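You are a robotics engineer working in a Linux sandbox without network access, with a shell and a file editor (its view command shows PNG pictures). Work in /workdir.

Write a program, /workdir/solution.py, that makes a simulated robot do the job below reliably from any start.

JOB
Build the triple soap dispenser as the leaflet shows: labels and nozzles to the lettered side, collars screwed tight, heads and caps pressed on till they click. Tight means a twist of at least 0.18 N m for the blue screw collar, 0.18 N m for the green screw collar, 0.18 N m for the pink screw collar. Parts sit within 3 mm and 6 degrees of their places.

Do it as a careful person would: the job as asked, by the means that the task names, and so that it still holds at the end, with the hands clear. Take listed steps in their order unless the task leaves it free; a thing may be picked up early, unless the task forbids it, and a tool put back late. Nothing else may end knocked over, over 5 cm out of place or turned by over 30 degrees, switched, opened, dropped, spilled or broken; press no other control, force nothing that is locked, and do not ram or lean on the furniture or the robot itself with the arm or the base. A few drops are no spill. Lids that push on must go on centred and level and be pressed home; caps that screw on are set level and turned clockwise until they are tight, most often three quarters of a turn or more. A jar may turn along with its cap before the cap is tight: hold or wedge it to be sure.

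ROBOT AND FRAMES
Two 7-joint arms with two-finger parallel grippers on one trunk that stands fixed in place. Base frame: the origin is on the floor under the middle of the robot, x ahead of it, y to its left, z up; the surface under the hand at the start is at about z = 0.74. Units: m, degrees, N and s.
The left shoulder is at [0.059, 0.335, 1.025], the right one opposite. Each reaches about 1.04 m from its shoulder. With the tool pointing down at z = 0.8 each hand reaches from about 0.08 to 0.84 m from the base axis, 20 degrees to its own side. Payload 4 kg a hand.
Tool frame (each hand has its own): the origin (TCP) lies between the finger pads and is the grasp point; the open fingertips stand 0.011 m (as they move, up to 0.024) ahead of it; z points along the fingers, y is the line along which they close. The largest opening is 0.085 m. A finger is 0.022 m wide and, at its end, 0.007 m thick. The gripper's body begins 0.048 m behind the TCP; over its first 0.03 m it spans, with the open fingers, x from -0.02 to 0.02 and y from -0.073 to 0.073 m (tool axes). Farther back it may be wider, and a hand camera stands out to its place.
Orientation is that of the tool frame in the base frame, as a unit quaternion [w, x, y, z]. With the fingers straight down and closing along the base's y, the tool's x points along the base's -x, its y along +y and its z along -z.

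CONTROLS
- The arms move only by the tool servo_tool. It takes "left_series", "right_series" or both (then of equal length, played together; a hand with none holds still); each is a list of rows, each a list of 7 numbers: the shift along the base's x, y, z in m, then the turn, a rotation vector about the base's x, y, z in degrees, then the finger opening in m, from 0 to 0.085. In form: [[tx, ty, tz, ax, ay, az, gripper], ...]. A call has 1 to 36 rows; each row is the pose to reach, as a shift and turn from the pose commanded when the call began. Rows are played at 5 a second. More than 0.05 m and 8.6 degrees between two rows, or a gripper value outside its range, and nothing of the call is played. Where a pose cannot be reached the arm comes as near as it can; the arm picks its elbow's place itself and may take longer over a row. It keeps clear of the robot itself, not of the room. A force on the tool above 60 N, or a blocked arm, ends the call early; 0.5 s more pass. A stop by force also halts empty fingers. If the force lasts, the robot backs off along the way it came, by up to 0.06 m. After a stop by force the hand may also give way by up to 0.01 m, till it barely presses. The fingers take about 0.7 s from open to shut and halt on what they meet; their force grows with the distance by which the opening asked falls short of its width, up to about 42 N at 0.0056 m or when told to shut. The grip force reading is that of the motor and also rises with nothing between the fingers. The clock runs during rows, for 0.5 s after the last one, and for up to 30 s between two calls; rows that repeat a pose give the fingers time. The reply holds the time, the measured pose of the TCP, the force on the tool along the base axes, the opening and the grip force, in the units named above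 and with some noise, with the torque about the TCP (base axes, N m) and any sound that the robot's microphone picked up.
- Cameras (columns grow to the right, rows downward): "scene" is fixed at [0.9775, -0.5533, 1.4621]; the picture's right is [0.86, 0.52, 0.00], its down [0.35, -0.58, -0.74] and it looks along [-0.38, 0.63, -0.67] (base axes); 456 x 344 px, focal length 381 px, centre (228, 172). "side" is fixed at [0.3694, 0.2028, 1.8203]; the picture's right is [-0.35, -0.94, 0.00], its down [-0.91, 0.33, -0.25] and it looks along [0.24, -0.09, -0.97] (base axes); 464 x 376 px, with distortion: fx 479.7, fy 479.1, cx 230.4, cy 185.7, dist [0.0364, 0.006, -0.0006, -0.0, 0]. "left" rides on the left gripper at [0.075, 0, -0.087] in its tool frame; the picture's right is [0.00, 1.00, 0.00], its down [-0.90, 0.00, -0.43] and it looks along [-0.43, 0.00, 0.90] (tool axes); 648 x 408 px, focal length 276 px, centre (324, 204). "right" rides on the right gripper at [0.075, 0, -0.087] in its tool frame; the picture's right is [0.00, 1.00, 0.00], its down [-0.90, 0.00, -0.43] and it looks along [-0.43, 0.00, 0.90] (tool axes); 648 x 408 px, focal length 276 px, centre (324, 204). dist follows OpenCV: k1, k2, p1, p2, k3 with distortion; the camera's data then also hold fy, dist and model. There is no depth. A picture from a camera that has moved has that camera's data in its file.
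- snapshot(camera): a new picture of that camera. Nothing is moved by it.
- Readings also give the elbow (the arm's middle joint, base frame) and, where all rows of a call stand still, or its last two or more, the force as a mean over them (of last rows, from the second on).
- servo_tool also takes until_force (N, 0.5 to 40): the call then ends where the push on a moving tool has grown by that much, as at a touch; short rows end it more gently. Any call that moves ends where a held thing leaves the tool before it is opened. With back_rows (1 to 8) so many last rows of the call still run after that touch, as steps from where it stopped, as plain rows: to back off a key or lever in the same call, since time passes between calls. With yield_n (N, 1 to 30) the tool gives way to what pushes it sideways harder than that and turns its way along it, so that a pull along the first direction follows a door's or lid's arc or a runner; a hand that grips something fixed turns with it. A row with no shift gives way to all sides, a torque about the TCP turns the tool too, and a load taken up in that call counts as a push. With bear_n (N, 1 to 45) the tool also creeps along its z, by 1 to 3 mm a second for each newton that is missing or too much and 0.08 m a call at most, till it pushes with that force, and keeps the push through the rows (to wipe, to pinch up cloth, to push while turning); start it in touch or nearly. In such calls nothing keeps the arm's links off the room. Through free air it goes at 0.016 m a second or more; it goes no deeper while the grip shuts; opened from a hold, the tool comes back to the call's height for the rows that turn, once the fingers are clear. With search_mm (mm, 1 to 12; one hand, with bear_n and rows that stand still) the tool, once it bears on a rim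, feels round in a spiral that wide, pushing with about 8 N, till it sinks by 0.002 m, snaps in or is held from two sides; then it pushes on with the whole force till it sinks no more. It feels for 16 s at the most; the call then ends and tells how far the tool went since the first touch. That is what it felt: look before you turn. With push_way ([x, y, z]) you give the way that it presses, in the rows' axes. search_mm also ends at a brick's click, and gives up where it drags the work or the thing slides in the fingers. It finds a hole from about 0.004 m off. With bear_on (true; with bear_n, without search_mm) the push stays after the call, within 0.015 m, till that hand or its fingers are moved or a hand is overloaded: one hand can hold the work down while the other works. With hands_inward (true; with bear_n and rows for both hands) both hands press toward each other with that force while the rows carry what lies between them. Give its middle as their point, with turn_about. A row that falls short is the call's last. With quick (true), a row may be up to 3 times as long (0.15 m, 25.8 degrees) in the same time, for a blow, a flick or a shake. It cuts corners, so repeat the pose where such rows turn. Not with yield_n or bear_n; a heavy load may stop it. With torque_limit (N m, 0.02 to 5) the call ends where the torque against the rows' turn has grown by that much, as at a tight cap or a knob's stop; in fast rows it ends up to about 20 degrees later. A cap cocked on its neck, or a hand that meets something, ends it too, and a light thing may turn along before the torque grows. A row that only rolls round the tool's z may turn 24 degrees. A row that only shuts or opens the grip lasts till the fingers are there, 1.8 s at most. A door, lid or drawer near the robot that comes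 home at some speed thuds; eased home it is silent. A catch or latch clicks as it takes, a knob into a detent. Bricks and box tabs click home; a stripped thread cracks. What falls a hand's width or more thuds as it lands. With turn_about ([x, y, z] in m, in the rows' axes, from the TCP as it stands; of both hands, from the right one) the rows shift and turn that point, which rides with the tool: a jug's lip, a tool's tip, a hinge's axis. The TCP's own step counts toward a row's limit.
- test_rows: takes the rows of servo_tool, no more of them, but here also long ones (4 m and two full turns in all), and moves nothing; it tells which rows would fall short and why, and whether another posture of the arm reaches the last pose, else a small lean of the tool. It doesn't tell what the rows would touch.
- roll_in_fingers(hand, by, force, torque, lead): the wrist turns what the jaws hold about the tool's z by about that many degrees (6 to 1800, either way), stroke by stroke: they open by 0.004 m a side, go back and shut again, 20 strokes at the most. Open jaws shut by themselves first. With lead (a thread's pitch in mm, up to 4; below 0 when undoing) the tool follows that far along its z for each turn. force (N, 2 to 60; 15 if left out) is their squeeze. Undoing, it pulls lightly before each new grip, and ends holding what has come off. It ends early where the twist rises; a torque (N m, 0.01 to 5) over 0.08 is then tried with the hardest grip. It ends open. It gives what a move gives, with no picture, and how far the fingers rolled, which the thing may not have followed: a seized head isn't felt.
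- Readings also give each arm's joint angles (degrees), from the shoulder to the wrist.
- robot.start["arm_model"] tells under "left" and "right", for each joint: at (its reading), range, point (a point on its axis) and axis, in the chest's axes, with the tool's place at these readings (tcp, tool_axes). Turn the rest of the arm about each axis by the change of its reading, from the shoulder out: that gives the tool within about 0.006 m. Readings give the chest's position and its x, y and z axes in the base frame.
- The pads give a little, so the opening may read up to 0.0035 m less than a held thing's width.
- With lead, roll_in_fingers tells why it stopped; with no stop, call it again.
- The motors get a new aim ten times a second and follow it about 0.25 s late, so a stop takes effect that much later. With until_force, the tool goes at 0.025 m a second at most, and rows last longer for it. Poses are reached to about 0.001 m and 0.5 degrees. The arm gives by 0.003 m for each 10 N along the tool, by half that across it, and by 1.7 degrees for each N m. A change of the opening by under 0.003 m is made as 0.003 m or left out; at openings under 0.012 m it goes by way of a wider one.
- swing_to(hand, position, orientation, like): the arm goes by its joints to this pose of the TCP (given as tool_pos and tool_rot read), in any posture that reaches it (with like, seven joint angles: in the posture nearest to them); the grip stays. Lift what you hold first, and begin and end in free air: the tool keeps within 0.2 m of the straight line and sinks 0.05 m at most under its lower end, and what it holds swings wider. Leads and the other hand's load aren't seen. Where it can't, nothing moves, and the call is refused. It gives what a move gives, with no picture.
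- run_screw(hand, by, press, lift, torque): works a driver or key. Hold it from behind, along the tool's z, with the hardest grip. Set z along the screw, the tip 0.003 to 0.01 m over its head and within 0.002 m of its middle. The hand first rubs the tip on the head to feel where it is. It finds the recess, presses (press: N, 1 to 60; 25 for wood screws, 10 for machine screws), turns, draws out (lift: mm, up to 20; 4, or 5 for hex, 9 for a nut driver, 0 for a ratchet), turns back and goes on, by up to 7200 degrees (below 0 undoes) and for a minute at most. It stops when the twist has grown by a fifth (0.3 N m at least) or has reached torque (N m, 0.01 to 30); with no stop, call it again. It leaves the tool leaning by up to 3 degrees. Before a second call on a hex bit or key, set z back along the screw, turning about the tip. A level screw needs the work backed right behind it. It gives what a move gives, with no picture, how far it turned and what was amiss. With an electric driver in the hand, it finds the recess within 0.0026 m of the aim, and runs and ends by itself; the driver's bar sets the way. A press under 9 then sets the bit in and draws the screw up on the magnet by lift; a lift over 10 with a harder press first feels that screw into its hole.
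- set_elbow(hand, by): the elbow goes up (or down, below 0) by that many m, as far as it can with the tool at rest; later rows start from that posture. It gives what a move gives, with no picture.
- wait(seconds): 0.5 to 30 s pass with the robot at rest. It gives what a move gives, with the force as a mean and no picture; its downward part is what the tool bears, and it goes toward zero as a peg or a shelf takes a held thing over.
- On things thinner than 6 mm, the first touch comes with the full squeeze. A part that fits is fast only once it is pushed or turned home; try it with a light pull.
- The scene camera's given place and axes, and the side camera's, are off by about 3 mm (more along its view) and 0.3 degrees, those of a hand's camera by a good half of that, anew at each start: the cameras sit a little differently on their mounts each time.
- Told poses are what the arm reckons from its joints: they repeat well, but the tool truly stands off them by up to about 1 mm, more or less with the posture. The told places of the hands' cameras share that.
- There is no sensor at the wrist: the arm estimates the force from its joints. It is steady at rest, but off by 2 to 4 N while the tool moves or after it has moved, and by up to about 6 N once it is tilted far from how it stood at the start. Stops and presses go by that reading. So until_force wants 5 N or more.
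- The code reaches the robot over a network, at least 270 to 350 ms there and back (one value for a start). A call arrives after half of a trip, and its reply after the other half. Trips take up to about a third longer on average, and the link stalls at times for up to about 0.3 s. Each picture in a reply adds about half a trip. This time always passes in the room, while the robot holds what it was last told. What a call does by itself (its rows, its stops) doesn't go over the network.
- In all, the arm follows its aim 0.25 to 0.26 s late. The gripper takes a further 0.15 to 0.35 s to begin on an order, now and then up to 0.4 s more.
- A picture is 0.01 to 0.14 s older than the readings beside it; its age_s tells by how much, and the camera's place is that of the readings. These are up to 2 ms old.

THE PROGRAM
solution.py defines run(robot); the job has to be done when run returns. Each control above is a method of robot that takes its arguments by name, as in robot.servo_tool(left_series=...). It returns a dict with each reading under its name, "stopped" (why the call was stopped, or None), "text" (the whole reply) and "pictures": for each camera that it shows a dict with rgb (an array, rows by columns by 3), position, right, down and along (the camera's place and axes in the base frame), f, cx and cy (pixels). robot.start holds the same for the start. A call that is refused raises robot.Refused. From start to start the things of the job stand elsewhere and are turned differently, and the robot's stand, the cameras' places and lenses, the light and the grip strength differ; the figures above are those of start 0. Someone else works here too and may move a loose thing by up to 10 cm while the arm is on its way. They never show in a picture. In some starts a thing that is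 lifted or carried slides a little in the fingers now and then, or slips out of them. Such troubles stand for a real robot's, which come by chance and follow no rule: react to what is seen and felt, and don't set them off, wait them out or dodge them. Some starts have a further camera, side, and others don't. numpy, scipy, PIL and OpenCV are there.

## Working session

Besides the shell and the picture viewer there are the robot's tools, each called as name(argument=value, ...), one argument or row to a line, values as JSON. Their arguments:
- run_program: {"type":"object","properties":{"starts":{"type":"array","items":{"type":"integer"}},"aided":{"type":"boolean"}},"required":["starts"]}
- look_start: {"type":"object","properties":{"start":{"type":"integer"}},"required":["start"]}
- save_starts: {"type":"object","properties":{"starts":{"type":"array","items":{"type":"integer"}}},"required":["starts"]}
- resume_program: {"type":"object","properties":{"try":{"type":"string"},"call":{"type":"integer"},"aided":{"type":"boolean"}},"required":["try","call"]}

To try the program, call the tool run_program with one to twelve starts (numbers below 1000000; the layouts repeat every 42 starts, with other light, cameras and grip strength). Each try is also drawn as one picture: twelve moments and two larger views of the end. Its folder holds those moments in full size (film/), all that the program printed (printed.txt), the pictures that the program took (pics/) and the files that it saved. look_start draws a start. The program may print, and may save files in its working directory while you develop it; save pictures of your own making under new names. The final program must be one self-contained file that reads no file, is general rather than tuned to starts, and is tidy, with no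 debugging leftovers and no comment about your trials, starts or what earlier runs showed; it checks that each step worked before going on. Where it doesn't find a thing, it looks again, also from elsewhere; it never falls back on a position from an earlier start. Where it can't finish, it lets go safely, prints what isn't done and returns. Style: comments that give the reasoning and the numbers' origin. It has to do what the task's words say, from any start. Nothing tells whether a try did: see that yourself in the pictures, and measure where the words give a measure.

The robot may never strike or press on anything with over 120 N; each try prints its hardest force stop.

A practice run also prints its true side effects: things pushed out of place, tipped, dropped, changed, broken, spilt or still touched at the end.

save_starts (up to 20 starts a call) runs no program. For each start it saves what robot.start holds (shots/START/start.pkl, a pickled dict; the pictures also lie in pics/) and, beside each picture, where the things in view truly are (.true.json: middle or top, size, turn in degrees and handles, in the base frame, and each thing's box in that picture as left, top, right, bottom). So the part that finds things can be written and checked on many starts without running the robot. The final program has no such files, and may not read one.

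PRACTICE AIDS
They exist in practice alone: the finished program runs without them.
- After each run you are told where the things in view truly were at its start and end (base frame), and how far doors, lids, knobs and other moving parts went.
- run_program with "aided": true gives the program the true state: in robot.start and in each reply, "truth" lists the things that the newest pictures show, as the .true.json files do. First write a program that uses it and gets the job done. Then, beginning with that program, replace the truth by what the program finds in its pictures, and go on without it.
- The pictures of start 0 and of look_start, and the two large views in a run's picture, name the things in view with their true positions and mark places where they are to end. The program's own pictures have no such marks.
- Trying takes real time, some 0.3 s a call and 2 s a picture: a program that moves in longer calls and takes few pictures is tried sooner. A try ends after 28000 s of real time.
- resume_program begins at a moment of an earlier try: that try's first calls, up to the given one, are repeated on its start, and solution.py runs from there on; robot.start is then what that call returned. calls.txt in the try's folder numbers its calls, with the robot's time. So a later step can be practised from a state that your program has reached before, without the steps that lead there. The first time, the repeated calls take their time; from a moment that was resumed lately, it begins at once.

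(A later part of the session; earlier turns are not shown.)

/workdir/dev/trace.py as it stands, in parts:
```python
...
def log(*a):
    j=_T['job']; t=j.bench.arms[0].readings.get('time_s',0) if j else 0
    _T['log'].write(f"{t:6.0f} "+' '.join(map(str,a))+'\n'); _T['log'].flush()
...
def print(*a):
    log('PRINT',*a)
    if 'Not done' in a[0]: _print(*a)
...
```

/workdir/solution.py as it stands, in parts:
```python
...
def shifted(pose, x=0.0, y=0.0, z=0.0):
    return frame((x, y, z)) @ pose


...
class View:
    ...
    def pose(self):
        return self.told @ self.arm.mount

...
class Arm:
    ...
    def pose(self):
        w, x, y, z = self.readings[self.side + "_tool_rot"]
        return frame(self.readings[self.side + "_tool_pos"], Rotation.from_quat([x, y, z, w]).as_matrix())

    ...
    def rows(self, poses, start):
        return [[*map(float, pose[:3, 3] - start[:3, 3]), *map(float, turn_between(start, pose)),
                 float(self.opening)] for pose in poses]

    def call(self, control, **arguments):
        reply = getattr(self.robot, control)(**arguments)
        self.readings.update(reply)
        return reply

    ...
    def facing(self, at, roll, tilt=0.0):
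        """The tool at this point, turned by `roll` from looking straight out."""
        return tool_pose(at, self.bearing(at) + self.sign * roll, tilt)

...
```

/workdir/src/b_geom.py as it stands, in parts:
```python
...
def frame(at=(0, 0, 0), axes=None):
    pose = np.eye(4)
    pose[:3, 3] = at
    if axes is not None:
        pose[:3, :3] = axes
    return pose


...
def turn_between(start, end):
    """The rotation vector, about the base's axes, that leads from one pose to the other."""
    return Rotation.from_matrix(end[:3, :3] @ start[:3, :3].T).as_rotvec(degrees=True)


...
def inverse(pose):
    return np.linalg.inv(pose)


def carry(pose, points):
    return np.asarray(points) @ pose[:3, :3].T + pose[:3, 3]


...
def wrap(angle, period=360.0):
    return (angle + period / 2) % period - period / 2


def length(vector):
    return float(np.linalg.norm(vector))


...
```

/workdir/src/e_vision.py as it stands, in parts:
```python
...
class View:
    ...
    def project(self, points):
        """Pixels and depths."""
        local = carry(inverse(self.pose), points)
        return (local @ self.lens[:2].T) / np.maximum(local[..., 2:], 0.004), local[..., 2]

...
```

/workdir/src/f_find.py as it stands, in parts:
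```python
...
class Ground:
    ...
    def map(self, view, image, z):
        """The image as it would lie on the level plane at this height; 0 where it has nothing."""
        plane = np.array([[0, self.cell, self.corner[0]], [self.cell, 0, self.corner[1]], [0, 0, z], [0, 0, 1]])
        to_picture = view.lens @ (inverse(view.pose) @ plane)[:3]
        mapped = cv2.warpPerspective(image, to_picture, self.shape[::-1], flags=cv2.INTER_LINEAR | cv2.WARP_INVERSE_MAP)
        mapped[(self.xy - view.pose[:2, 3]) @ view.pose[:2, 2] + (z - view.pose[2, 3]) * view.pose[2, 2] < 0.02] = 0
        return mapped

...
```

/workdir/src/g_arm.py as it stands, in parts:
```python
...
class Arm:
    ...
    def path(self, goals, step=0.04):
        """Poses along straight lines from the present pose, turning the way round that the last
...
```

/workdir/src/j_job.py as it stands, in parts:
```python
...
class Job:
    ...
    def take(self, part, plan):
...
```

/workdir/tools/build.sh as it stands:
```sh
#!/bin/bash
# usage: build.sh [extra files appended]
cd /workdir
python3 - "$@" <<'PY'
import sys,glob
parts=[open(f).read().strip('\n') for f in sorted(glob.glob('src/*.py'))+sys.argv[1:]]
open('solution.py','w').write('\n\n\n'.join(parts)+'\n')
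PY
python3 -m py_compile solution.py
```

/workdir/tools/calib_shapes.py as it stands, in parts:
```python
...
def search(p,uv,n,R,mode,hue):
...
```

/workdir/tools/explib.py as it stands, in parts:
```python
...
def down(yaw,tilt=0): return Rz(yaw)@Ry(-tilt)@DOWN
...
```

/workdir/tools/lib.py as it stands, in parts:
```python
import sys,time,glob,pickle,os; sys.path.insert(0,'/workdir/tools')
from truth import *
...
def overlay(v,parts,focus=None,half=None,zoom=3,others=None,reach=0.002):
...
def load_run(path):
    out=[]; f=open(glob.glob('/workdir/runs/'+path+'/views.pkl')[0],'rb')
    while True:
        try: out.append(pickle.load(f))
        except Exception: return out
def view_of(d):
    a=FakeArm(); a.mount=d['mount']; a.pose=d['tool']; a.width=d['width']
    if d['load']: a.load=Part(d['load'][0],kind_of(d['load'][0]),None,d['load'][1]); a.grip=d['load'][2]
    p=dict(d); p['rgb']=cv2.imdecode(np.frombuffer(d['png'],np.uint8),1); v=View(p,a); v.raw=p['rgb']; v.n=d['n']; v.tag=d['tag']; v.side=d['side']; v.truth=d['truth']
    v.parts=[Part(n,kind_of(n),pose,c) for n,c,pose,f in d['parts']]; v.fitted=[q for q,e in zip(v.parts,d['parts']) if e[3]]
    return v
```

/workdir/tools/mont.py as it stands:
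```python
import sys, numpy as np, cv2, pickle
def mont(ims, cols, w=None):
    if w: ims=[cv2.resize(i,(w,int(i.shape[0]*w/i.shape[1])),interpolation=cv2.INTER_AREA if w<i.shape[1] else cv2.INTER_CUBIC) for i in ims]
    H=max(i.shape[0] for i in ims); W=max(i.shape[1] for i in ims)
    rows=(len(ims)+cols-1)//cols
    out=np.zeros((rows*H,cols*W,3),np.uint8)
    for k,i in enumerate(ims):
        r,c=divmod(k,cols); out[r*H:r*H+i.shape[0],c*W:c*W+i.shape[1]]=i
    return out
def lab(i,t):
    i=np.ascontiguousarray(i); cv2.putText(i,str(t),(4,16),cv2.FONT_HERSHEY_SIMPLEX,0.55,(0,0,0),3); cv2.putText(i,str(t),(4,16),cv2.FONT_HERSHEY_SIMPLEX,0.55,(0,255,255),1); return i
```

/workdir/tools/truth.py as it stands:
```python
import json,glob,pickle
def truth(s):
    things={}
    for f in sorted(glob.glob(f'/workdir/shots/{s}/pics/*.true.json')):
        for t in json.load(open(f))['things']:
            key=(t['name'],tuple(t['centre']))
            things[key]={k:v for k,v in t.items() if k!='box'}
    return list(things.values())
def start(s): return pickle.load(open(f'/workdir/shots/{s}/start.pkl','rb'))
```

```bash
cd /workdir && cat > tools/odd.py <<'E'
import sys,re,glob
for f in sorted(glob.glob(f'/workdir/runs/{sys.argv[1]}/log.txt')):
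    print('==',f.split('/')[-2]); take=''
    last=None;n=0
    for l in open(f):
        l=l.rstrip()
        if ' TAKE ' in l: take=l; continue
        show=False
        if 'PRINT' in l or 'NOT SEEN' in l and 'yoke' not in take or 'NO SNAP' in l or 'Error' in l: show=True
        if '  reply' in l and 'heard: snap' not in l and 'torque_limit' not in l and 'bear_n' not in l: show=True; l=l[:190]
        m=re.search(r'true-held \[([^\]]*)\] tilt (\d+) yaw (-?\d+)',l)
        if m:
            v=[float(x) for x in m.group(1).split()]
            if max(map(abs,v))>2.2 or int(m.group(2))>2 or abs(int(m.group(3)))>3: show=True
        m=re.search(r'TOUCH \w+ (-?[\d.]+)',l)
        if m and abs(float(m.group(1)))>1.9: show=True
        if show:
            if take: print(take[:60]); take=''
            print(re.sub(' +',' ',l))
E
python3 tools/odd.py '021_start10[0-5]' | cut -c1-200
```

```text
== 021_start100
   108 TAKE green bottle left cost 0.2 tilt 0 roll 142 91
 142 # 25 left put true-held [ 0.7 0.6 11.9] tilt 0 yaw -1
 149 TOUCH True 12.2 [ 0.6 -0.1] [2.0, -1.2, 0.4]
 150 # 26 left put true-held [ 1.4 0.7 11.8] tilt 1 yaw -1
 156 TOUCH True 12.3 [ 0.4 -0.1] [1.1, -1.1, 1.4]
 158 # 27 left put true-held [ 1. 0.5 11.7] tilt 1 yaw -1
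 164 TOUCH True 12.4 [ 0.5 -0.3] [1.4, 0.5, 1.1]
 166 # 28 left put true-held [ 1.6 0.4 12.2] tilt 1 yaw 0
 172 TOUCH True 12.0 [ 0.4 -0.6] [2.5, -0.1, -0.5]
 173 # 29 left put true-held [-0.1 0.2 11.6] tilt 1 yaw -1
 180 TOUCH True 12.3 [ 0.5 -0.2] [3.1, -2.5, 0.1]
 181 # 30 left put true-held [ 0.9 -0. 12.2] tilt 1 yaw -0
 187 TOUCH True 11.7 [ 0.4 -1. ] [0.6, 0.9, 0.5]
 189 # 31 left put true-held [ 1.5 1.2 12. ] tilt 0 yaw -0
 195 TOUCH True 12.0 [ 0. -0.3] [1.6, 0.9, -0.9]
 196 # 32 left put true-held [ 1.6 0.6 10.6] tilt 1 yaw -0
 203 TOUCH True 12.1 [-0.2 -0.8] [1.7, 0.5, 0.7]
 204 # 33 left put true-held [ 0. 0.7 11.5] tilt 1 yaw -1
 210 TOUCH True 11.8 [-0.4 0.1] [-0.3, -1.7, -0.4]
 212 # 34 left put true-held [ 0.7 0.8 10.8] tilt 1 yaw -0
 218 TOUCH True 11.7 [ 0.3 -0.8] [1.1, 1.1, 0.7]
 219 PRINT Setback: the green bottle does not go in
 224 # 35 left set_down true-held [-0.5 0. 11.6] tilt 2 yaw 0
   290 TAKE pink bottle right cost 0.5 tilt 0 roll 143 300
 317 # 47 right put true-held [-0.7 1. 6.1] tilt 0 yaw -2
 319 # 48 right look_at true-held [-0.3 -0.2 5.7] tilt 0 yaw -2
 326 # 49 right put true-held [-0.8 0.5 5.9] tilt 0 yaw -2
 333 TOUCH True 6.3 [-0.5 -0.4] [0.1, -0.9, 0.8]
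 334 # 50 right put true-held [-0.1 0.3 5.5] tilt 0 yaw -2
 340 TOUCH True 24.0 [-0.2 0.3] [0.5, 0.9, -0.7]
 341 # 51 right put true-held [-0.5 0.8 5.8] tilt 1 yaw -2
 347 TOUCH True 24.4 [ 0.3 -0.1] [-0.4, 1.0, -1.6]
 348 # 52 right put true-held [-0.1 1.1 6.2] tilt 1 yaw -2
 355 TOUCH True 6.2 [0.1 0.1] [0.7, 1.4, 0.8]
 356 # 53 right put true-held [-0.7 0.5 5.6] tilt 0 yaw -1
 363 TOUCH True 6.2 [ 0.2 -0.6] [-0.8, 0.4, -1.5]
 365 # 54 right put true-held [-1. 0.2 5.6] tilt 0 yaw -2
 370 TOUCH True 24.8 [-0.2 0.1] [-1.2, -0.7, 0.0]
 372 # 55 right put true-held [-0.2 0.4 6.3] tilt 0 yaw -2
 377 TOUCH True 24.2 [ 0.5 -1.2] [-0.6, 0.1, -0.9]
 379 # 56 right put true-held [0.2 0.4 5.2] tilt 0 yaw -2
 385 TOUCH True 6.3 [-0.6 -0.4] [-0.1, 1.2, 0.7]
 387 # 57 right put true-held [-1.6 0.2 5.8] tilt 1 yaw -2
 392 TOUCH True 27.7 [-0.1 0.1] [-0.9, 0.1, 0.8]
 394 # 58 right put true-held [-1. 0.8 5.8] tilt 1 yaw -1
 399 TOUCH True 6.0 [0. 0.8] [1.0, 0.9, 0.0]
 400 PRINT Setback: the pink bottle does not go in
 405 # 59 right set_down true-held [-0.6 -0.2 5.6] tilt 0 yaw -1
   416 TAKE pink bottle right cost 0.0 tilt 0 roll 286 299
 433 reply servo_tool [] ['stopped in row 5 (right hand): the held thing left the tool; the commanded pose is now the measured one']
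 433 PRINT Setback: stopped in row 5 (right hand): the held thing left the tool; the commanded pose is now the measured one
 521 PRINT Not done: the last 13 steps, because the pink bottle is nowhere to be seen
== 021_start101
    95 TAKE blue bottle left cost 5.6 tilt 30 roll 91 243
 135 TOUCH True 17.4 [0. 1.3] [0.0, 1.9, -0.1]
   336 TAKE cap left cost 2.6 tilt 0 roll 282 284
 362 # 54 left put true-held [ 2.4 -0.1 -0.8] tilt 0 yaw 0
 364 # 55 left put true-held [ 2.5 -0.9 -0.3] tilt 0 yaw 0
   518 TAKE blue collar right cost 1.6 tilt 0 roll 229 234
 552 TOUCH True 6.9 [0.3 0.3] [0.9, 0.9, 0.2]
 562 TOUCH True 6.4 [1.4 0.4] [0.7, 0.6, 0.9]
 573 TOUCH True 6.6 [0.7 0.6] [0.7, 1.5, 0.7]
 583 TOUCH True 6.7 [-0. -0.1] [1.2, 1.2, -0.4]
 593 TOUCH True 7.0 [0.6 0.7] [0.4, 1.1, 0.4]
  1006 TAKE green head right cost 2.9 tilt 15 roll 41 155
 1066 PRINT Setback: no grip reaches the pink head
 1070 PRINT Setback: no grip reaches the pink head
 1070 PRINT Setback: no grip reaches the pink head
 1070 PRINT Setback: no grip reaches the pink head
 1070 PRINT Not done: the last 1 steps, because too many setbacks
== 021_start102
    54 TAKE blue bottle left cost 1.0 tilt 15 roll 270 135
 92 # 15 left put true-held [ 2.3 -0.1 -0.7] tilt 0 yaw -0
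 93 # 16 left look_at true-held [ 2.7 0. -0.6] tilt 0 yaw -0
   620 TAKE green collar right cost 2.9 tilt 15 roll 172 176
 655 TOUCH True 6.1 [0. 0.6] [0.4, -0.6, 0.7]
== 021_start103
   142 TAKE green bottle left cost 1.6 tilt 15 roll 253 134
 183 TOUCH True 18.2 [-0.1 0.9] [1.3, 1.6, -0.6]
 191 TOUCH True 18.5 [-0. 0.4] [0.3, -0.4, 0.1]
   207 TAKE pink bottle left cost 2.8 tilt 30 roll 279 147
 247 TOUCH True 18.8 [-0.2 0.5] [1.6, 3.3, 0.3]
   361 TAKE cap left cost 4.5 tilt 30 roll 181 184
 399 TOUCH True 5.4 [ 0.4 -0.4] [1.3, 0.8, 0.3]
 400 # 58 left put true-held [ 1.5 -0.9 -0.8] tilt 5 yaw 0
  1042 TAKE pink head right cost 1.5 tilt 15 roll 256 139
 1065 reply servo_tool [] ['heard: thud', 'stopped in row 10 (right hand): the held thing left the tool; the commanded pose is now the measured one']
 1065 PRINT Setback: stopped in row 10 (right hand): the held thing left the tool; the commanded pose is now the measured one
  1070 TAKE pink head right cost 1.1 tilt 0 roll 197 129
 1090 # 117 right take true-held [1.1 0.6 0. ] tilt 180 yaw -178
 1097 # 118 right put true-held [1.2 0.7 0. ] tilt 179 yaw -178
 1100 # 119 right put true-held [1.4 0.5 0.4] tilt 180 yaw -177
 1106 TOUCH True 9.7 [0.1 0.3] [1.6, 0.2, 2.5]
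 1107 # 120 right put true-held [ 1.3 -0.1 0.4] tilt 180 yaw -177
 1114 TOUCH True 9.3 [0.4 0.6] [1.2, -0.8, 1.8]
 1115 # 121 right put true-held [ 1.1 0.6 -0.1] tilt 180 yaw -177
 1122 TOUCH True 9.4 [0.6 0.7] [-0.2, -0.6, 1.3]
 1124 # 122 right put true-held [ 2. 0.9 -0. ] tilt 180 yaw -177
 1130 TOUCH True 9.3 [1. 0.5] [-0.2, 0.1, 2.9]
 1132 # 123 right put true-held [ 1.7 1. -0.5] tilt 179 yaw -178
 1138 TOUCH True 9.4 [-0.1 0.2] [0.7, 0.3, 0.7]
 1140 # 124 right put true-held [1.1 0.7 0.4] tilt 179 yaw -177
 1146 TOUCH True 9.4 [-0. -0.1] [0.4, -0.6, 2.1]
 1148 # 125 right put true-held [ 1.5 0.7 -0.9] tilt 180 yaw -178
 1155 TOUCH True 9.5 [0.7 0.8] [-0.4, -0.5, 0.4]
 1156 # 126 right put true-held [ 1. 0.4 -0.3] tilt 180 yaw -178
 1163 TOUCH True 9.3 [ 0.4 -0. ] [0.6, -0.7, 1.4]
 1164 # 127 right put true-held [ 1.5 0.7 -0.2] tilt 180 yaw -178
 1171 TOUCH True 9.4 [0.7 0.8] [0.7, -1.9, 1.9]
 1173 # 128 right put true-held [ 1.2 1.1 -0.3] tilt 180 yaw -178
 1177 TOUCH True 9.6 [0.3 0.2] [0.6, -0.1, 2.5]
 1178 PRINT Setback: the pink head does not go in
 1182 # 129 right set_down true-held [1.2 0.9 0.3] tilt 180 yaw -178
  1197 TAKE pink head right cost 0.6 tilt 0 roll 296 294
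 1219 # 132 right take true-held [1.5 0.3 0. ] tilt 180 yaw 175
 1225 # 133 right put true-held [0.7 1.9 0.6] tilt 180 yaw 171
 1227 # 134 right put true-held [0.5 1.1 0. ] tilt 180 yaw 170
 1234 TOUCH True 9.4 [0.7 0.6] [1.2, 1.0, 2.1]
 1235 # 135 right put true-held [ 0.5 2. -0.4] tilt 180 yaw 170
 1242 TOUCH True 9.4 [0.4 0.6] [0.9, 0.1, 2.6]
 1243 # 136 right put true-held [ 0.6 1.4 -0.5] tilt 180 yaw 170
 1250 TOUCH True 9.6 [0.6 0.5] [0.5, -0.9, 1.9]
 1251 # 137 right put true-held [0.5 1.4 0.1] tilt 180 yaw 170
 1258 TOUCH True 9.4 [-0.2 0. ] [1.3, 0.3, 1.4]
 1260 # 138 right put true-held [ 0.4 1.6 -0.2] tilt 180 yaw 170
 1266 TOUCH True 9.4 [ 0.3 -0.1] [-0.1, -0.7, 0.5]
 1268 # 139 right put true-held [ 0.6 1.7 -0.3] tilt 180 yaw 170
 1275 TOUCH True 9.4 [ 0.4 -0.2] [0.6, -2.3, 2.4]
 1276 # 140 right put true-held [ 0.4 1.7 -0.3] tilt 180 yaw 170
 1283 TOUCH True 9.4 [ 0.6 -0. ] [0.6, -0.2, 1.3]
 1284 # 141 right put true-held [ 0.6 1.1 -0.7] tilt 180 yaw 170
 1291 TOUCH True 9.4 [ 0. -0.2] [0.7, -0.1, 2.7]
 1292 # 142 right put true-held [ 1. 1.8 -0.4] tilt 180 yaw 170
 1299 TOUCH True 9.4 [ 0.5 -0.1] [-0.1, -1.0, 1.9]
 1300 # 143 right put true-held [ 0.7 2.1 -0.6] tilt 180 yaw 170
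 1307 TOUCH True 9.4 [ 0.4 -0.2] [0.0, -0.3, 2.6]
 1309 PRINT Setback: the pink head does not go in
 1312 # 144 right set_down true-held [ 0.4 2. -0.2] tilt 180 yaw 170
  1327 TAKE pink head right cost 0.6 tilt 0 roll 296 294
 1344 # 147 right take true-held [0.7 0.6 0. ] tilt 180 yaw 175
 1350 # 148 right put true-held [0.3 0.9 0.2] tilt 180 yaw 172
 1352 # 149 right put true-held [ 1.1 1.1 -0. ] tilt 180 yaw 172
 1359 TOUCH True 9.5 [0.4 0.4] [-0.7, -1.8, 1.0]
 1360 # 150 right put true-held [ 0.9 1.1 -0.4] tilt 180 yaw 172
 1367 TOUCH True 9.6 [1.1 0.3] [-0.9, -1.9, 2.1]
 1368 # 151 right put true-held [0.3 1.3 0. ] tilt 180 yaw 172
 1375 TOUCH True 9.6 [0.3 0.5] [0.3, -1.8, 2.4]
 1376 # 152 right put true-held [0.6 1.2 0.3] tilt 180 yaw 172
 1383 TOUCH True 9.4 [ 0.3 -0.1] [-1.1, -1.3, 0.8]
 1384 # 153 right put true-held [ 0.8 1.1 -0.1] tilt 180 yaw 172
 1389 TOUCH True 9.4 [ 0.2 -0.1] [-1.5, -0.6, 1.8]
 1390 # 154 right put true-held [1.1 1.4 0.1] tilt 180 yaw 172
 1396 TOUCH True 9.4 [ 0.1 -0.1] [-0.5, -1.5, 0.8]
 1397 # 155 right put true-held [ 0.5 1.1 -0.2] tilt 180 yaw 172
 1404 TOUCH True 9.5 [0.3 0.5] [-0.8, -1.1, 1.4]
 1405 # 156 right put true-held [0.4 0.9 0.4] tilt 180 yaw 172
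 1412 TOUCH True 9.6 [ 0.5 -0.3] [-0.5, -0.1, 1.0]
 1413 # 157 right put true-held [ 0.2 1.3 -0.5] tilt 180 yaw 172
 1420 TOUCH True 9.5 [ 0.7 -0. ] [-0.8, -2.7, 1.5]
 1421 # 158 right put true-held [1. 0.9 0.1] tilt 180 yaw 172
 1428 TOUCH True 9.5 [ 0.2 -0.4] [-0.7, -1.7, 1.8]
 1429 PRINT Setback: the pink head does not go in
 1433 # 159 right set_down true-held [0.8 1.3 0.3] tilt 180 yaw 172
 1448 PRINT Not done: the last 1 steps, because too many setbacks
== 021_start104
    79 TAKE blue bottle left cost 1.4 tilt 15 roll 304 85
 121 TOUCH True 18.0 [-0. -0.2] [-0.7, 0.6, 0.7]
 128 TOUCH True 17.2 [0. 1.1] [-1.2, 0.8, 0.6]
 136 TOUCH True 17.9 [-0.1 0. ] [-1.1, 0.6, 0.3]
 142 TOUCH True 18.5 [1. 0.4] [-0.7, 1.9, 2.2]
   247 TAKE yoke left cost 2.7 tilt 0 roll 290 307
 284 TOUCH True 27.2 [0.4 0.2] [-0.7, 0.6, -0.5]
   296 TAKE cap left cost 2.4 tilt 0 roll 116 118
 328 TOUCH True 6.0 [-0.4 0.3] [-0.2, 0.6, -0.3]
 360 NO SNAP
   675 TAKE green collar right cost 1.6 tilt 0 roll 36 32
 705 reply servo_tool [] ['heard: thud', 'stopped in row 10 (right hand): the held thing left the tool; the commanded pose is now the measured one']
 705 PRINT Setback: stopped in row 10 (right hand): the held thing left the tool; the commanded pose is now the measured one
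   710 TAKE green collar right cost 1.8 tilt 0 roll 203 212
 729 # 93 right take true-held [-0. -0.1 -0.2] tilt 180 yaw 0
 735 # 94 right put true-held [ 0.1 -0.4 0.3] tilt 180 yaw 0
 738 # 95 right put true-held [ 0.2 0.1 -0.6] tilt 180 yaw 0
 746 TOUCH True 9.1 [-0.5 0.2] [0.9, -0.3, -0.1]
 748 # 96 right put true-held [ 0.3 -0.1 0.1] tilt 180 yaw 0
 757 TOUCH True 9.0 [ 0.2 -0.8] [0.4, 0.8, 0.4]
 759 # 97 right put true-held [-0.3 -0.1 0.4] tilt 180 yaw 0
 765 TOUCH True 8.9 [-0.1 -0.5] [1.2, -0.3, -0.6]
 766 # 98 right put true-held [-0. -0.8 -0.4] tilt 180 yaw 0
 775 TOUCH True 9.0 [-0.3 0.8] [-0.1, -0.5, -0.4]
 776 # 99 right put true-held [ 0.5 0.1 -0.1] tilt 180 yaw 0
 785 TOUCH True 8.9 [-0.4 -0.6] [0.6, -0.4, -0.5]
 787 # 100 right put true-held [-0.4 -0.5 0.3] tilt 180 yaw 0
 795 TOUCH True 9.2 [0.2 0.1] [1.5, -0.3, -0.7]
 797 # 101 right put true-held [-0.1 0.3 -0.4] tilt 180 yaw 0
 805 TOUCH True 9.0 [0.2 0.5] [-0.2, -0.7, -0.2]
 807 # 102 right put true-held [ 0.2 -0.3 0.2] tilt 180 yaw 0
 814 TOUCH True 31.1 [0.8 0.8] [1.6, -0.1, 0.2]
 816 # 103 right put true-held [ 0.2 -0.6 0.6] tilt 180 yaw 0
 824 TOUCH True 9.1 [-0.3 0.2] [0.8, 0.6, -0.5]
 826 # 104 right put true-held [ 0.4 -0.4 0.1] tilt 180 yaw 0
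 833 TOUCH True 31.3 [0.5 0. ] [1.2, -0.9, -1.4]
 834 PRINT Setback: the green collar does not go in
 838 # 105 right set_down true-held [ 0.5 0.2 -0.3] tilt 180 yaw 0
   852 TAKE green collar left cost 1.6 tilt 0 roll 143 142
 874 # 108 left take true-held [-0.9 -0.4 -0.2] tilt 180 yaw 0
 879 # 109 left put true-held [-1.1 -0. -0.7] tilt 180 yaw 0
 881 # 110 left put true-held [-0.7 0.1 -0.3] tilt 180 yaw 0
 889 TOUCH True 9.0 [0.4 0.2] [-1.0, 0.6, 0.9]
 891 # 111 left put true-held [-0.6 -0.5 0.1] tilt 180 yaw 0
 899 TOUCH True 8.7 [ 0. -0.5] [-0.5, 0.9, 0.7]
 901 # 112 left put true-held [-0.6 0.3 0.3] tilt 180 yaw 0
 909 TOUCH True 8.6 [ 0.4 -0.2] [-1.8, 1.4, 0.7]
 911 # 113 left put true-held [-0.7 -0.3 -0.6] tilt 180 yaw 0
 920 TOUCH True 8.5 [ 0.1 -0.4] [-0.6, 0.6, 0.7]
 921 # 114 left put true-held [-0.8 -0.5 -0.1] tilt 180 yaw 0
 930 TOUCH True 8.8 [-0.4 -0.5] [-0.4, 0.9, 0.0]
 931 # 115 left put true-held [-0.8 0. 0.1] tilt 180 yaw 0
 940 TOUCH True 8.7 [ 0.3 -0.4] [-0.9, 1.2, 1.1]
 941 # 116 left put true-held [-0.9 -0. -0.6] tilt 180 yaw 0
 950 TOUCH True 8.7 [ 0.7 -0.1] [-1.8, 0.0, 1.8]
 951 # 117 left put true-held [-0.4 -0.3 -0.3] tilt 180 yaw 0
 957 TOUCH True 8.9 [-0.2 0. ] [-0.5, 0.7, -0.5]
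 959 # 118 left put true-held [-0.3 -0.6 -0.5] tilt 180 yaw 0
 967 TOUCH True 8.7 [ 0.2 -0.4] [-1.3, 0.9, 0.7]
 969 # 119 left put true-held [-0.4 0.2 -0.6] tilt 180 yaw 0
 977 TOUCH True 8.8 [-0.2 -0.2] [-1.4, 1.9, 0.7]
 979 PRINT Setback: the green collar does not go in
 982 # 120 left set_down true-held [ 0.2 0. -0.4] tilt 180 yaw 0
   997 TAKE green collar left cost 1.6 tilt 0 roll 143 142
 1011 # 123 left take true-held [-0.5 -0.6 -0.2] tilt 180 yaw 0
 1016 # 124 left put true-held [-1.2 -0.4 -0.4] tilt 180 yaw 0
 1019 # 125 left put true-held [-0.9 -0.6 0.1] tilt 180 yaw 0
 1027 TOUCH True 9.0 [-0.5 -0.8] [-1.5, 0.7, 1.1]
 1029 # 126 left put true-held [-0.5 0. -0.2] tilt 180 yaw 0
 1037 TOUCH True 9.1 [-0.1 -0. ] [-0.8, 0.2, -0.5]
 1039 # 127 left put true-held [-0.7 -0.6 -0.4] tilt 180 yaw 0
 1048 TOUCH True 9.1 [0.5 0. ] [-1.6, -0.1, 0.5]
 1049 # 128 left put true-held [-0.7 -0.3 0.6] tilt 180 yaw 0
 1056 TOUCH True 9.0 [-0.1 0. ] [0.0, 0.6, -0.4]
 1058 # 129 left put true-held [-1.4 -0.1 -0.2] tilt 180 yaw 0
 1066 TOUCH True 9.0 [-0. -0.2] [-0.9, 0.4, 0.6]
 1068 # 130 left put true-held [-0.9 -0.1 0.1] tilt 180 yaw 0
 1076 TOUCH True 9.0 [0.5 0.4] [-1.5, 1.4, 1.7]
 1078 # 131 left put true-held [-0.2 -0.4 -0.4] tilt 180 yaw 0
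 1086 TOUCH True 9.1 [ 0.2 -0.2] [-1.4, 0.2, 1.0]
 1088 # 132 left put true-held [-1. -0.2 -0.9] tilt 180 yaw 0
 1095 TOUCH True 30.7 [ 0.5 -0.8] [-1.1, 1.7, 1.3]
 1097 # 133 left put true-held [-0.7 -0.4 0.3] tilt 180 yaw 0
 1105 TOUCH True 9.0 [-0.1 -0.1] [-1.0, 1.0, 0.0]
 1107 # 134 left put true-held [-0.5 0.4 -0.3] tilt 180 yaw 0
 1115 TOUCH True 9.2 [ 0. -0.1] [-0.9, 1.2, 1.6]
 1117 PRINT Setback: the green collar does not go in
 1120 # 135 left set_down true-held [-0.6 -0.6 -0.5] tilt 180 yaw 0
 1135 PRINT Not done: the last 5 steps, because too many setbacks
== 021_start105
   166 TAKE pink bottle right cost 2.6 tilt 30 roll 196 99
 191 reply servo_tool [] ['stopped in row 5 (right hand): the held thing left the tool; the commanded pose is now the measured one']
 191 PRINT Setback: stopped in row 5 (right hand): the held thing left the tool; the commanded pose is now the measured one
 295 PRINT Not done: the last 13 steps, because the pink bottle is nowhere to be seen
```

```bash
cd /workdir && cat > tools/odd.py <<'E'
import sys,re,glob
# compact list of unusual events; one line per TAKE
for f in sorted(glob.glob(f'/workdir/runs/{sys.argv[1]}/log.txt')):
    print('==',f.split('/')[-2]); take=''; ev=[]; seen=False
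    def flush():
        global ev
        if ev: print(re.sub(' +',' ',take).replace('TAKE ','').replace('cost','c').split(' roll')[0],'|',' '.join(ev)[:330])
        ev=[]
    for l in open(f):
        l=l.rstrip()
        if ' TAKE ' in l: flush(); take=l; seen=False; continue
        if 'PRINT' in l and 'left the tool' not in l: ev.append('['+l.split('PRINT ')[1].replace('Setback: ','')[:60]+']')
        if 'NOT SEEN' in l and 'yoke' not in take: ev.append('NOTSEEN')
        if 'NO SNAP' in l: ev.append('NOSNAP')
        if 'Error' in l: ev.append(l[:80])
        if '  reply' in l:
            if 'left the tool' in l: ev.append('DROP@'+l.split()[0]+('(thud)' if 'thud' in l else ''))
            elif 'heard: snap' not in l and 'torque_limit' not in l and 'bear_n' not in l: ev.append(re.sub(' +',' ',l)[:150])
        m=re.search(r'# (\d+) .*true-held \[([^\]]*)\] tilt (\d+) yaw (-?\d+)',l)
        if m and not seen:
            v=[float(x) for x in m.group(2).split()]
            if max(map(abs,v))>2.9 or int(m.group(3))>2 or abs(int(m.group(4)))>3: ev.append(f'#{m.group(1)}{v}t{m.group(3)}y{m.group(4)}'.replace(' ','')); seen=True
        m=re.search(r'TOUCH \w+ (-?[\d.]+)',l)
        if m and abs(float(m.group(1)))>1.9: ev.append('T'+m.group(1))
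    flush()
E
python3 tools/odd.py '021_start10[6-9]' ; python3 tools/odd.py '021_start11*'; grep -h -B12 ValueError runs/021_start106/log.txt | grep File | tail -4
```

```text
== 021_start106
 448 insert right c 4.1 tilt 0 | DROP@469(thud) ValueError: zero-size array to reduction operation minimum which has no identity
== 021_start107
 162 pink bottle left c 0.5 tilt 0 | T17.7 T17.2
 303 cap right c 2.4 tilt 0 | T9.6 T9.6 T9.5 T9.2 T9.5 T9.5 T9.4 T9.3 T9.4 T9.1 [the cap does not go in]
 570 blue collar left c 1.6 tilt 0 | [no grip reaches the green collar] [no grip reaches the green collar] [no grip reaches the green collar] [no grip reaches the green collar] [Not done: the last 5 steps, because too many setbacks]
== 021_start108
 134 green bottle right c 1.1 tilt 15 | #25[-0.5,0.4,-0.8]t0y4 T18.3 T18.5 T18.0 T18.1 T18.4 T17.9 T20.8 T17.9 T20.5 T20.0 [the green bottle does not go in]
 703 green collar right c 1.6 tilt 0 | [the green collar is not where it was]
== 021_start109
 74 blue bottle left c 0.3 tilt 0 | T18.0 T18.2
 135 green bottle left c 0.1 tilt 0 | T18.4 T18.5 T18.2 T18.7 T18.5 T18.1 T17.7 T18.1 T18.1 T19.0 [the green bottle does not go in]
 297 pink bottle left c 0.3 tilt 0 | DROP@320 [Not done: the last 13 steps, because the pink bottle is nowh]
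== 021_start110
 117 green bottle left c 0.5 tilt 0 | #25[0.9,0.9,0.2]t0y-5 T22.0 T21.7 T21.7 T21.7 T21.9 T21.3 T21.3 T22.0 T21.1 T22.1 [the green bottle does not go in]
 287 pink bottle left c 0.4 tilt 0 | T21.4 T21.6 T5.0 T21.8
 896 pink collar left c 1.6 tilt 0 | [the pink collar is not where it was]
 1156 pink head left c 1.0 tilt 0 | T9.0
== 021_start111
 176 pink bottle right c 0.1 tilt 0 | #30[0.4,0.1,4.9]t0y-0 T5.5 T5.5 T5.6 T5.4 T5.4 T5.3 T5.2 T5.3 T24.1 T5.2 [the pink bottle does not go in]
 1133 pink head left c 0.9 tilt 0 | DROP@1155(thud)
  File "solution.py", line 610, in candidates
  File "solution.py", line 551, in footprints
```

```bash
cd /workdir && for s in 100 103 104 105 106 109 111; do echo "== $s"; grep -B3 "reply.*left the tool" runs/021_start$s/log.txt | cut -c1-110 | grep -v "in hand"; done; echo; head -3 runs/021_start109/calls.txt | cut -c1-200; grep -n "3[12][0-9]\.[0-9]" runs/021_start109/calls.txt | cut -c1-160 | head -8
```

```text
== 100
   431 # 62 right take true-held [-0.1  0.9 -0.8] tilt 0 yaw 0
   431 gripped 26.9 [ 0.3  0.4 -0.3  1.3] 0.83 64
   433   reply servo_tool [] ['stopped in row 5 (right hand): the held thing left the tool; the commanded pose
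== 103
  1062 # 113 right take true-held [ 0.1 -0.5 -1. ] tilt 0 yaw -1
  1062 gripped 24.0 [ 0.5 -0.1  0.1 -0.8] 0.93 63
  1065   reply servo_tool [] ['heard: thud', 'stopped in row 10 (right hand): the held thing left the tool; th
== 104
   702 # 89 right take true-held [ 0.6 -0.1 -0.3] tilt 0 yaw 0
   702 gripped 34.8 [-0.1 -0.4 -0.   0. ] 0.79 45
   705   reply servo_tool [] ['heard: thud', 'stopped in row 10 (right hand): the held thing left the tool; th
== 105
   188 # 31 right take true-held [ 0.5 -1.1 -0.6] tilt 0 yaw 0
   188 gripped 26.8 [-0.1  0.1 -0.   0.2] 0.59 42
   191   reply servo_tool [] ['stopped in row 5 (right hand): the held thing left the tool; the commanded pose
== 106
   462 # 70 right take true-held [-0.5  0.1  0. ] tilt 0 yaw 0
   462 gripped 13.5 [-0.2 -0.1 -0.1  0. ] 0.55 31
   469   reply servo_tool [] ['heard: thud', 'stopped in row 10 (right hand): the held thing left the tool; th
== 109
   317 # 49 left take true-held [ 0.5  0.7 -0.8] tilt 0 yaw 0
   317 gripped 26.4 [ 0.1 -0.7 -0.4 -0.7] 0.8 63
   320   reply servo_tool [] ['stopped in row 7 (left hand): the held thing left the tool; the commanded pose 
== 111
  1149 # 122 left take true-held [ 2.2  1.1 -0. ] tilt 0 yaw -1
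  1149 gripped 23.6 [-0.3 -0.2 -0.  -0.5] 0.99 42
  1155   reply servo_tool [] ['heard: thud', 'stopped in row 7 (left hand): the held thing left the tool; the 

1 4.3 s servo_tool
2 6.9 s servo_tool
3 7.2 s snapshot
181:181 311.5 s servo_tool
182:182 311.8 s snapshot
183:183 313.1 s servo_tool
184:184 315.6 s servo_tool
185:185 317.2 s servo_tool
186:186 317.5 s snapshot
187:187 319.9 s servo_tool
188:188 321.4 s servo_tool
```

```bash
cd /workdir && cat > /tmp/v/drops.py <<'E'
import sys; sys.path.insert(0,'/workdir/tools')
from lib import *
ims=[]
for s,n,key in ((100,None,'pink dispenser'),(105,None,'pink dispenser'),(109,None,'pink dispenser'),(103,115,'pink pump head'),(104,91,'green screw'),(111,None,'pink pump head')):
    D=load_run(f'021_start{s}')
    log_=open(f'/workdir/runs/021_start{s}/log.txt').read()
    import re
    i=log_.index('left the tool'); n0=int(re.search(r'# (\d+)',log_[i:]).group(1))
    best=None
    for d in D[n0:n0+3]:
        v=view_of(d)
        for t in d['truth'] or []:
            if key in t['name']:
                px,dep=v.project(np.array([t['centre']]))
                if (px>40).all() and (px[0]<np.array(v.size)-40).all() and (best is None or dep[0]<best[0]): best=(dep[0],v,t)
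    if best:
        dep,v,t=best; print(s,v.n,{k:t[k] for k in t if k not in('box','name')})
        ims.append(lab(overlay(v,[],t['centre'],75,2.6),str(s)))
cv2.imwrite('/tmp/v/o.png',mont(ims,3))
E
export OMP_NUM_THREADS=1 OPENBLAS_NUM_THREADS=1; python3 /tmp/v/drops.py | cut -c1-260
```

```text
100 65 {'centre': [0.49, -0.217, 0.764], 'size': [0.048, 0.048, 0.113], 'yaw': -86.0, 'tilt': 90, 'foot_top_z': [0.74, 0.788]}
105 32 {'centre': [0.723, -0.049, 0.785], 'size': [0.048, 0.048, 0.113], 'yaw': 180.0, 'tilt': 63, 'foot_top_z': [0.738, 0.833]}
109 50 {'centre': [0.677, 0.136, 0.764], 'size': [0.048, 0.048, 0.113], 'yaw': -112.0, 'tilt': 90, 'foot_top_z': [0.74, 0.788]}
103 116 {'centre': [0.65, -0.259, 0.75], 'size': [0.024, 0.048, 0.02], 'yaw': 56.0, 'tilt': 180, 'foot_top_z': [0.74, 0.76]}
104 92 {'centre': [0.509, -0.268, 0.749], 'size': [0.034, 0.034, 0.018], 'yaw': -106.0, 'tilt': 180, 'foot_top_z': [0.74, 0.758]}
111 124 {'centre': [0.299, 0.217, 0.75], 'size': [0.024, 0.048, 0.02], 'yaw': 11.0, 'tilt': 0, 'foot_top_z': [0.74, 0.76]}
```

View /tmp/v/o.png

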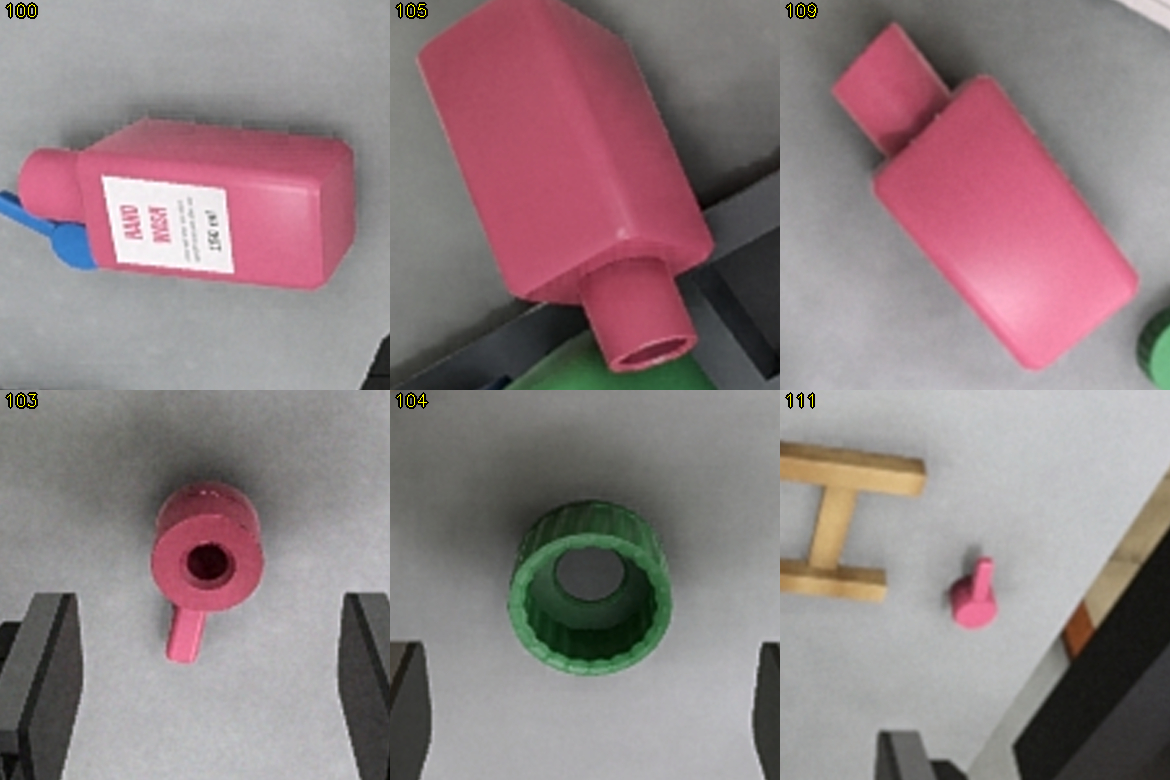

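```bash
cd /workdir
cat > /tmp/v/moved.py <<'E'
import sys; sys.path.insert(0,'/workdir/tools')
from lib import *
for s in range(100,112):
    D=load_run(f'021_start{s}'); last={}; out=[]; held=set()
    for d in D:
        for t in d['truth'] or []:
            n=t['name']
            if 'insert' in n or 'lock' in n: continue
            c=np.array(t['centre'])
            if n in last and 0.004<length(c-last[n][0])<0.15 and abs(c[2]-last[n][0][2])<0.003 and c[2]<0.8 and t['tilt']==0:
                out.append(f"{n} #{last[n][2]}-{d['n']} {length(c-last[n][0])*1e3:.0f}mm {wrap(t['yaw']-last[n][1]):.0f}deg")
            last[n]=(c,t['yaw'],d['n'])
    print(s,out)
E
export OMP_NUM_THREADS=1 OPENBLAS_NUM_THREADS=1; python3 /tmp/v/moved.py; grep -B5 -A4 "green collar is not" runs/021_start108/log.txt | cut -c1-120;  grep -B4 -A3 "pink collar is not" runs/021_start110/log.txt | cut -c1-120; grep -A22 "303 TAKE cap" runs/021_start107/log.txt | cut -c1-110
```

```text
100 []
101 []
102 []
103 []
104 []
105 []
106 []
107 []
108 ['green screw collar #96-97 98mm -1deg']
109 []
110 ['pink screw collar #107-108 72mm 0deg']
111 []
   703 TAKE green collar right cost 1.6 tilt 0 roll 138 136
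   707 # 96 right take 
   707 refit green collar [ 0.1 -0.3  0. ] 0.93 67
   714 # 97 right take 
   714 refit green collar [ 0.5 -0.2  0. ] 0.01 66
   714 PRINT Setback: the green collar is not where it was
   719 # 98 right look_at 
   719 green collar 0.81 0.94 [ 0.484 -0.29 ]
   719 TAKE green collar right cost 1.6 tilt 0 roll 140 136
   720 # 99 right take 
   902 # 107 left take 
   902 refit pink collar [ 0.6 -0.1 -0. ] 0.94 68
   909 # 108 left take 
   909 refit pink collar [0. 0. 0.] 0.0 67
   909 PRINT Setback: the pink collar is not where it was
   915 # 109 left look_at 
   915 pink collar 0.77 0.97 [0.597 0.19 ]
   915 TAKE pink collar left cost 2.2 tilt 15 roll 276 269
   303 TAKE cap right cost 2.4 tilt 0 roll 275 281
   308 # 52 right take 
   308 refit blue collar [-0.6 -0.4  0. ] 0.8 67
   308 refit cap [0.5 0.3 0. ] 1.0 57
   314 # 53 right take 
   314 refit cap [-0.1  0.3  0. ] 0.95 57
   318 # 54 right take true-held [ 0.8 -0.1 -0.5] tilt 0 yaw 0
   318 gripped 20.5 [-0.1 -0.4 -0.1 -0. ] 0.85 26
   318 in hand 20.5 [ 0.3 -0.   0.2  0.  -1.2  0. ] 0.85 27 [1.3 0.9 2.1]
   323 # 55 right put true-held [-0.5  1.   0.1] tilt 0 yaw 0
   323 in hand 20.5 [-0.2  0.1 -0.3 -0.  -1.8 -0. ] 0.93 27 [1.3 0.9 2.1]
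   323 build [ 0.2 -4.6  0.  -0.2] 0.58 72 [0.16 0.19 0.14]
   327 # 56 right put true-held [ 0.6  0.8 -0.3] tilt 0 yaw 0
   327 in hand 20.5 [ 0.   0.  -0.6 -0.   0.4  0. ] 0.67 26 [1.4 1.  2.5]
   327 build [ 0.1 -0.   0.  -0. ] 0.54 134 [0.12 0.19 0.1 ]
   331 aim [-0.4 -0.3] [-0.1 -0.4 -0.3]
   333 TOUCH True 9.6 [0.8 0.3] [1.0, -1.4, 2.5]
   334 # 57 right put true-held [ 0.1  0.5 -0.1] tilt 0 yaw 0
   334 in hand 20.5 [ 0.6  0.  -1.1  0.   1.7 -0. ] 0.7 26 [1.3 0.9 2.5]
   334 build [-0.  -1.2  0.   0. ] 0.55 200 [0.1  0.13 0.08]
   338 aim [-0.2  0. ] [ 0.1  0.2 -0.1]
   340 TOUCH True 9.6 [-0.   0.6] [0.6, -0.5, -0.6]
   341 # 58 right put true-held [-0.   0.8  0.6] tilt 0 yaw 0
```

```bash
cd /workdir && cat > /tmp/v/a.py <<'E'
import sys; sys.path.insert(0,'/workdir/tools')
from lib import *
D=load_run('021_start107'); ims=[]
for n in (55,57):
    v=view_of(D[n]); ims.append(lab(overlay(v,v.fitted+v.held,carry(v.tool,(0,0,0.04)),125,2.4,others=v.parts),str(n)))
cv2.imwrite('/tmp/v/o.png',mont(ims,2))
E
export OMP_NUM_THREADS=1 OPENBLAS_NUM_THREADS=1; python3 /tmp/v/a.py
```

```text
(no output)
```

View /tmp/v/o.png

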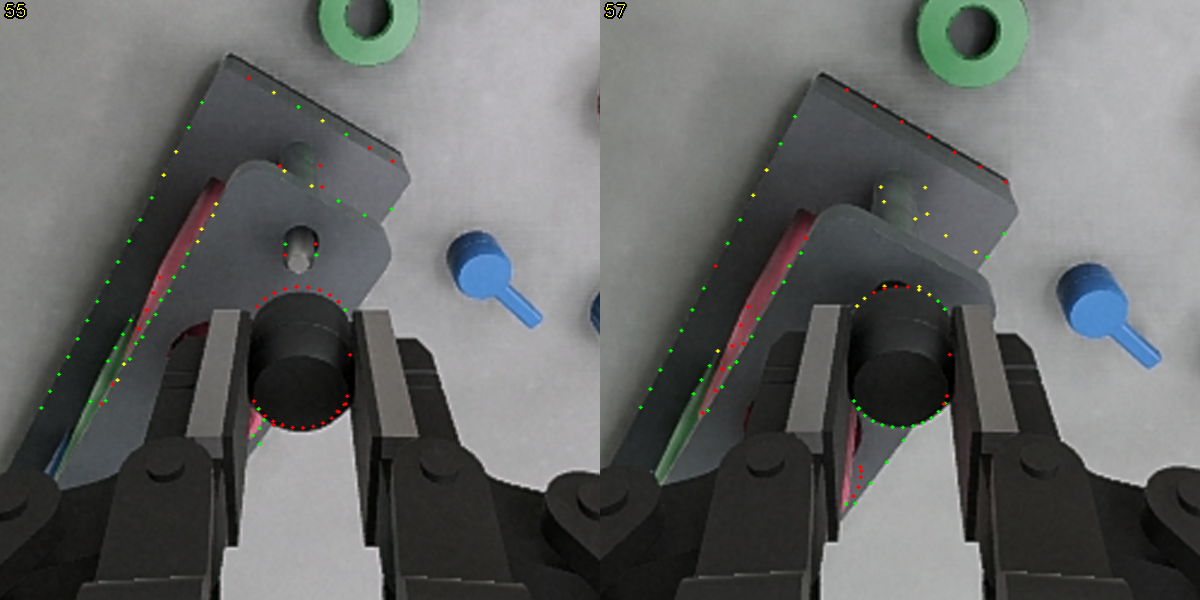

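```bash
cd /workdir && cat > /tmp/v/a.py <<'E'
import sys; sys.path.insert(0,'/workdir/tools')
from lib import *
import collections
D=load_run('021_start107'); print([k for k in D[0] if k not in('png',)], D[5]['position'],D[5]['right'])
R=collections.defaultdict(list)
for s in (102,107,110):
  D=load_run(f'021_start{s}')
  for side in('left','right'):
    M=[]
    for d in D:
        if d['side']!=side: continue
        u,_,vt=np.linalg.svd(np.array([d['right'],d['down'],d['along']]).T); told=frame(d['position'],u@vt)
        M.append((d,told))
    rel=np.median([inverse(d['tool'])@t for d,t in M],axis=0); u,_,vt=np.linalg.svd(rel[:3,:3]); rel[:3,:3]=u@vt
    print(s,side,np.round(rel[:3,3]*1e3,2),np.round(Rotation.from_matrix(rel[:3,:3]).as_rotvec(degrees=True),2))
    for d,t in M:
        tool=t@inverse(rel); R[d['tag']].append((length(tool[:3,3]-d['tool'][:3,3])*1e3,length(turn_between(tool,d['tool']))))
for k,v in R.items(): v=np.array(v); print(k,len(v),np.round(np.percentile(v[:,0],[50,90,100]),2),np.round(np.percentile(v[:,1],[50,90,100]),2))
E
export OMP_NUM_THREADS=1 OPENBLAS_NUM_THREADS=1; python3 /tmp/v/a.py
```

```text
['position', 'right', 'down', 'along', 'f', 'cx', 'cy', 'age_s', 'tool', 'side', 'width', 'tag', 'n', 'mount', 'truth', 'load', 'parts'] [0.5082 0.1346 1.0919] [-0.0613 -0.9982  0.0037]
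102 left [ 75.11   0.59 -87.07] [-20.03 -19.99  88.34]
102 right [ 74.98  -0.19 -87.14] [-20.   -20.01  88.33]
107 left [ 75.25   0.17 -87.05] [-19.96 -20.03  88.41]
107 right [ 7.492e+01  6.000e-02 -8.708e+01] [-19.91 -20.02  88.4 ]
110 left [ 75.45   0.12 -86.94] [-19.99 -19.94  88.29]
110 right [ 7.504e+01 -3.000e-02 -8.703e+01] [-20.01 -19.95  88.27]
survey 36 [0.58 1.39 1.92] [0.12 0.18 0.24]
take 128 [0.62 1.47 2.1 ] [0.1  0.16 0.3 ]
put 110 [0.67 1.27 1.73] [0.09 0.15 0.21]
look_at 26 [0.95 1.69 1.94] [0.1  0.16 0.17]
fasten 40 [0.56 1.19 1.72] [0.08 0.14 0.19]
screw 7 [1.54 1.75 1.76] [0.1  0.17 0.18]
set_down 2 [0.42 0.74 0.82] [0.08 0.1  0.11]
```

```bash
cd /workdir
cat > dev/settle.py <<'E'
def log(*a): pass
def run(robot):
    f=open('log.txt','w')
    readings=dict(robot.start); arm=Arm(robot,'left',readings)
    p=robot.start['pictures']['left']; u,_,vt=np.linalg.svd(np.array([p['right'],p['down'],p['along']]).T)
    rel=inverse(arm.pose)@frame(p['position'],u@vt); f.write(f"rel {np.round(rel[:3,3]*1e3,2)} {np.round(Rotation.from_matrix(rel[:3,:3]).as_rotvec(degrees=True),2)}\n")
    cmd=[arm.pose]
    def err(): return ' '.join(f'{v:5.1f}' for v in (arm.pose[:3,3]-cmd[0][:3,3])*1e3)+f' r{length(turn_between(cmd[0],arm.pose)):.2f}'
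    def go(goal,tag,step=0.04,waits=(0.5,0.5,1.0),**o):
        poses=arm.path([goal],step); poses+=poses[-1:]
        for i in range(0,len(poses),20):
            part=poses[i:i+20]; arm.call('servo_tool',left_series=arm.rows(part,cmd[0]),**o); cmd[0]=part[-1]
        s=f'{tag:8s} '+err()
        for w in waits: arm.call('wait',seconds=w); s+=' |'+err()
        f.write(s+'\n')
    for k,(x,y,roll) in enumerate(((0.55,0.3,120),(0.62,0.0,200),(0.45,0.1,90))):
        g=arm.facing((x,y,1.0),roll); go(g,'travel')
        go(shifted(g,z=-0.04),'down',0.01,until_force=10)
        for d in (0.0005,0.001,0.0005): go(shifted(g,x=d,z=-0.04),f'x{d*1e3}',waits=(0.5,1.0))
        go(shifted(g,x=0.0005,y=0.002,z=-0.04),'y2',waits=(0.5,1.0))
        go(shifted(g,x=0.0005,y=0.002,z=-0.048),'dn8',0.004,until_force=8,waits=(0.5,))
        go(shifted(g,x=0.0005,y=0.002,z=-0.056),'dn8slow',0.001,until_force=8,waits=(0.5,))
        go(g,'up',0.02)
E
cp solution.py /tmp/v/solution_021.py; tools/build.sh dev/settle.py && echo ok
```

```text
ok
```

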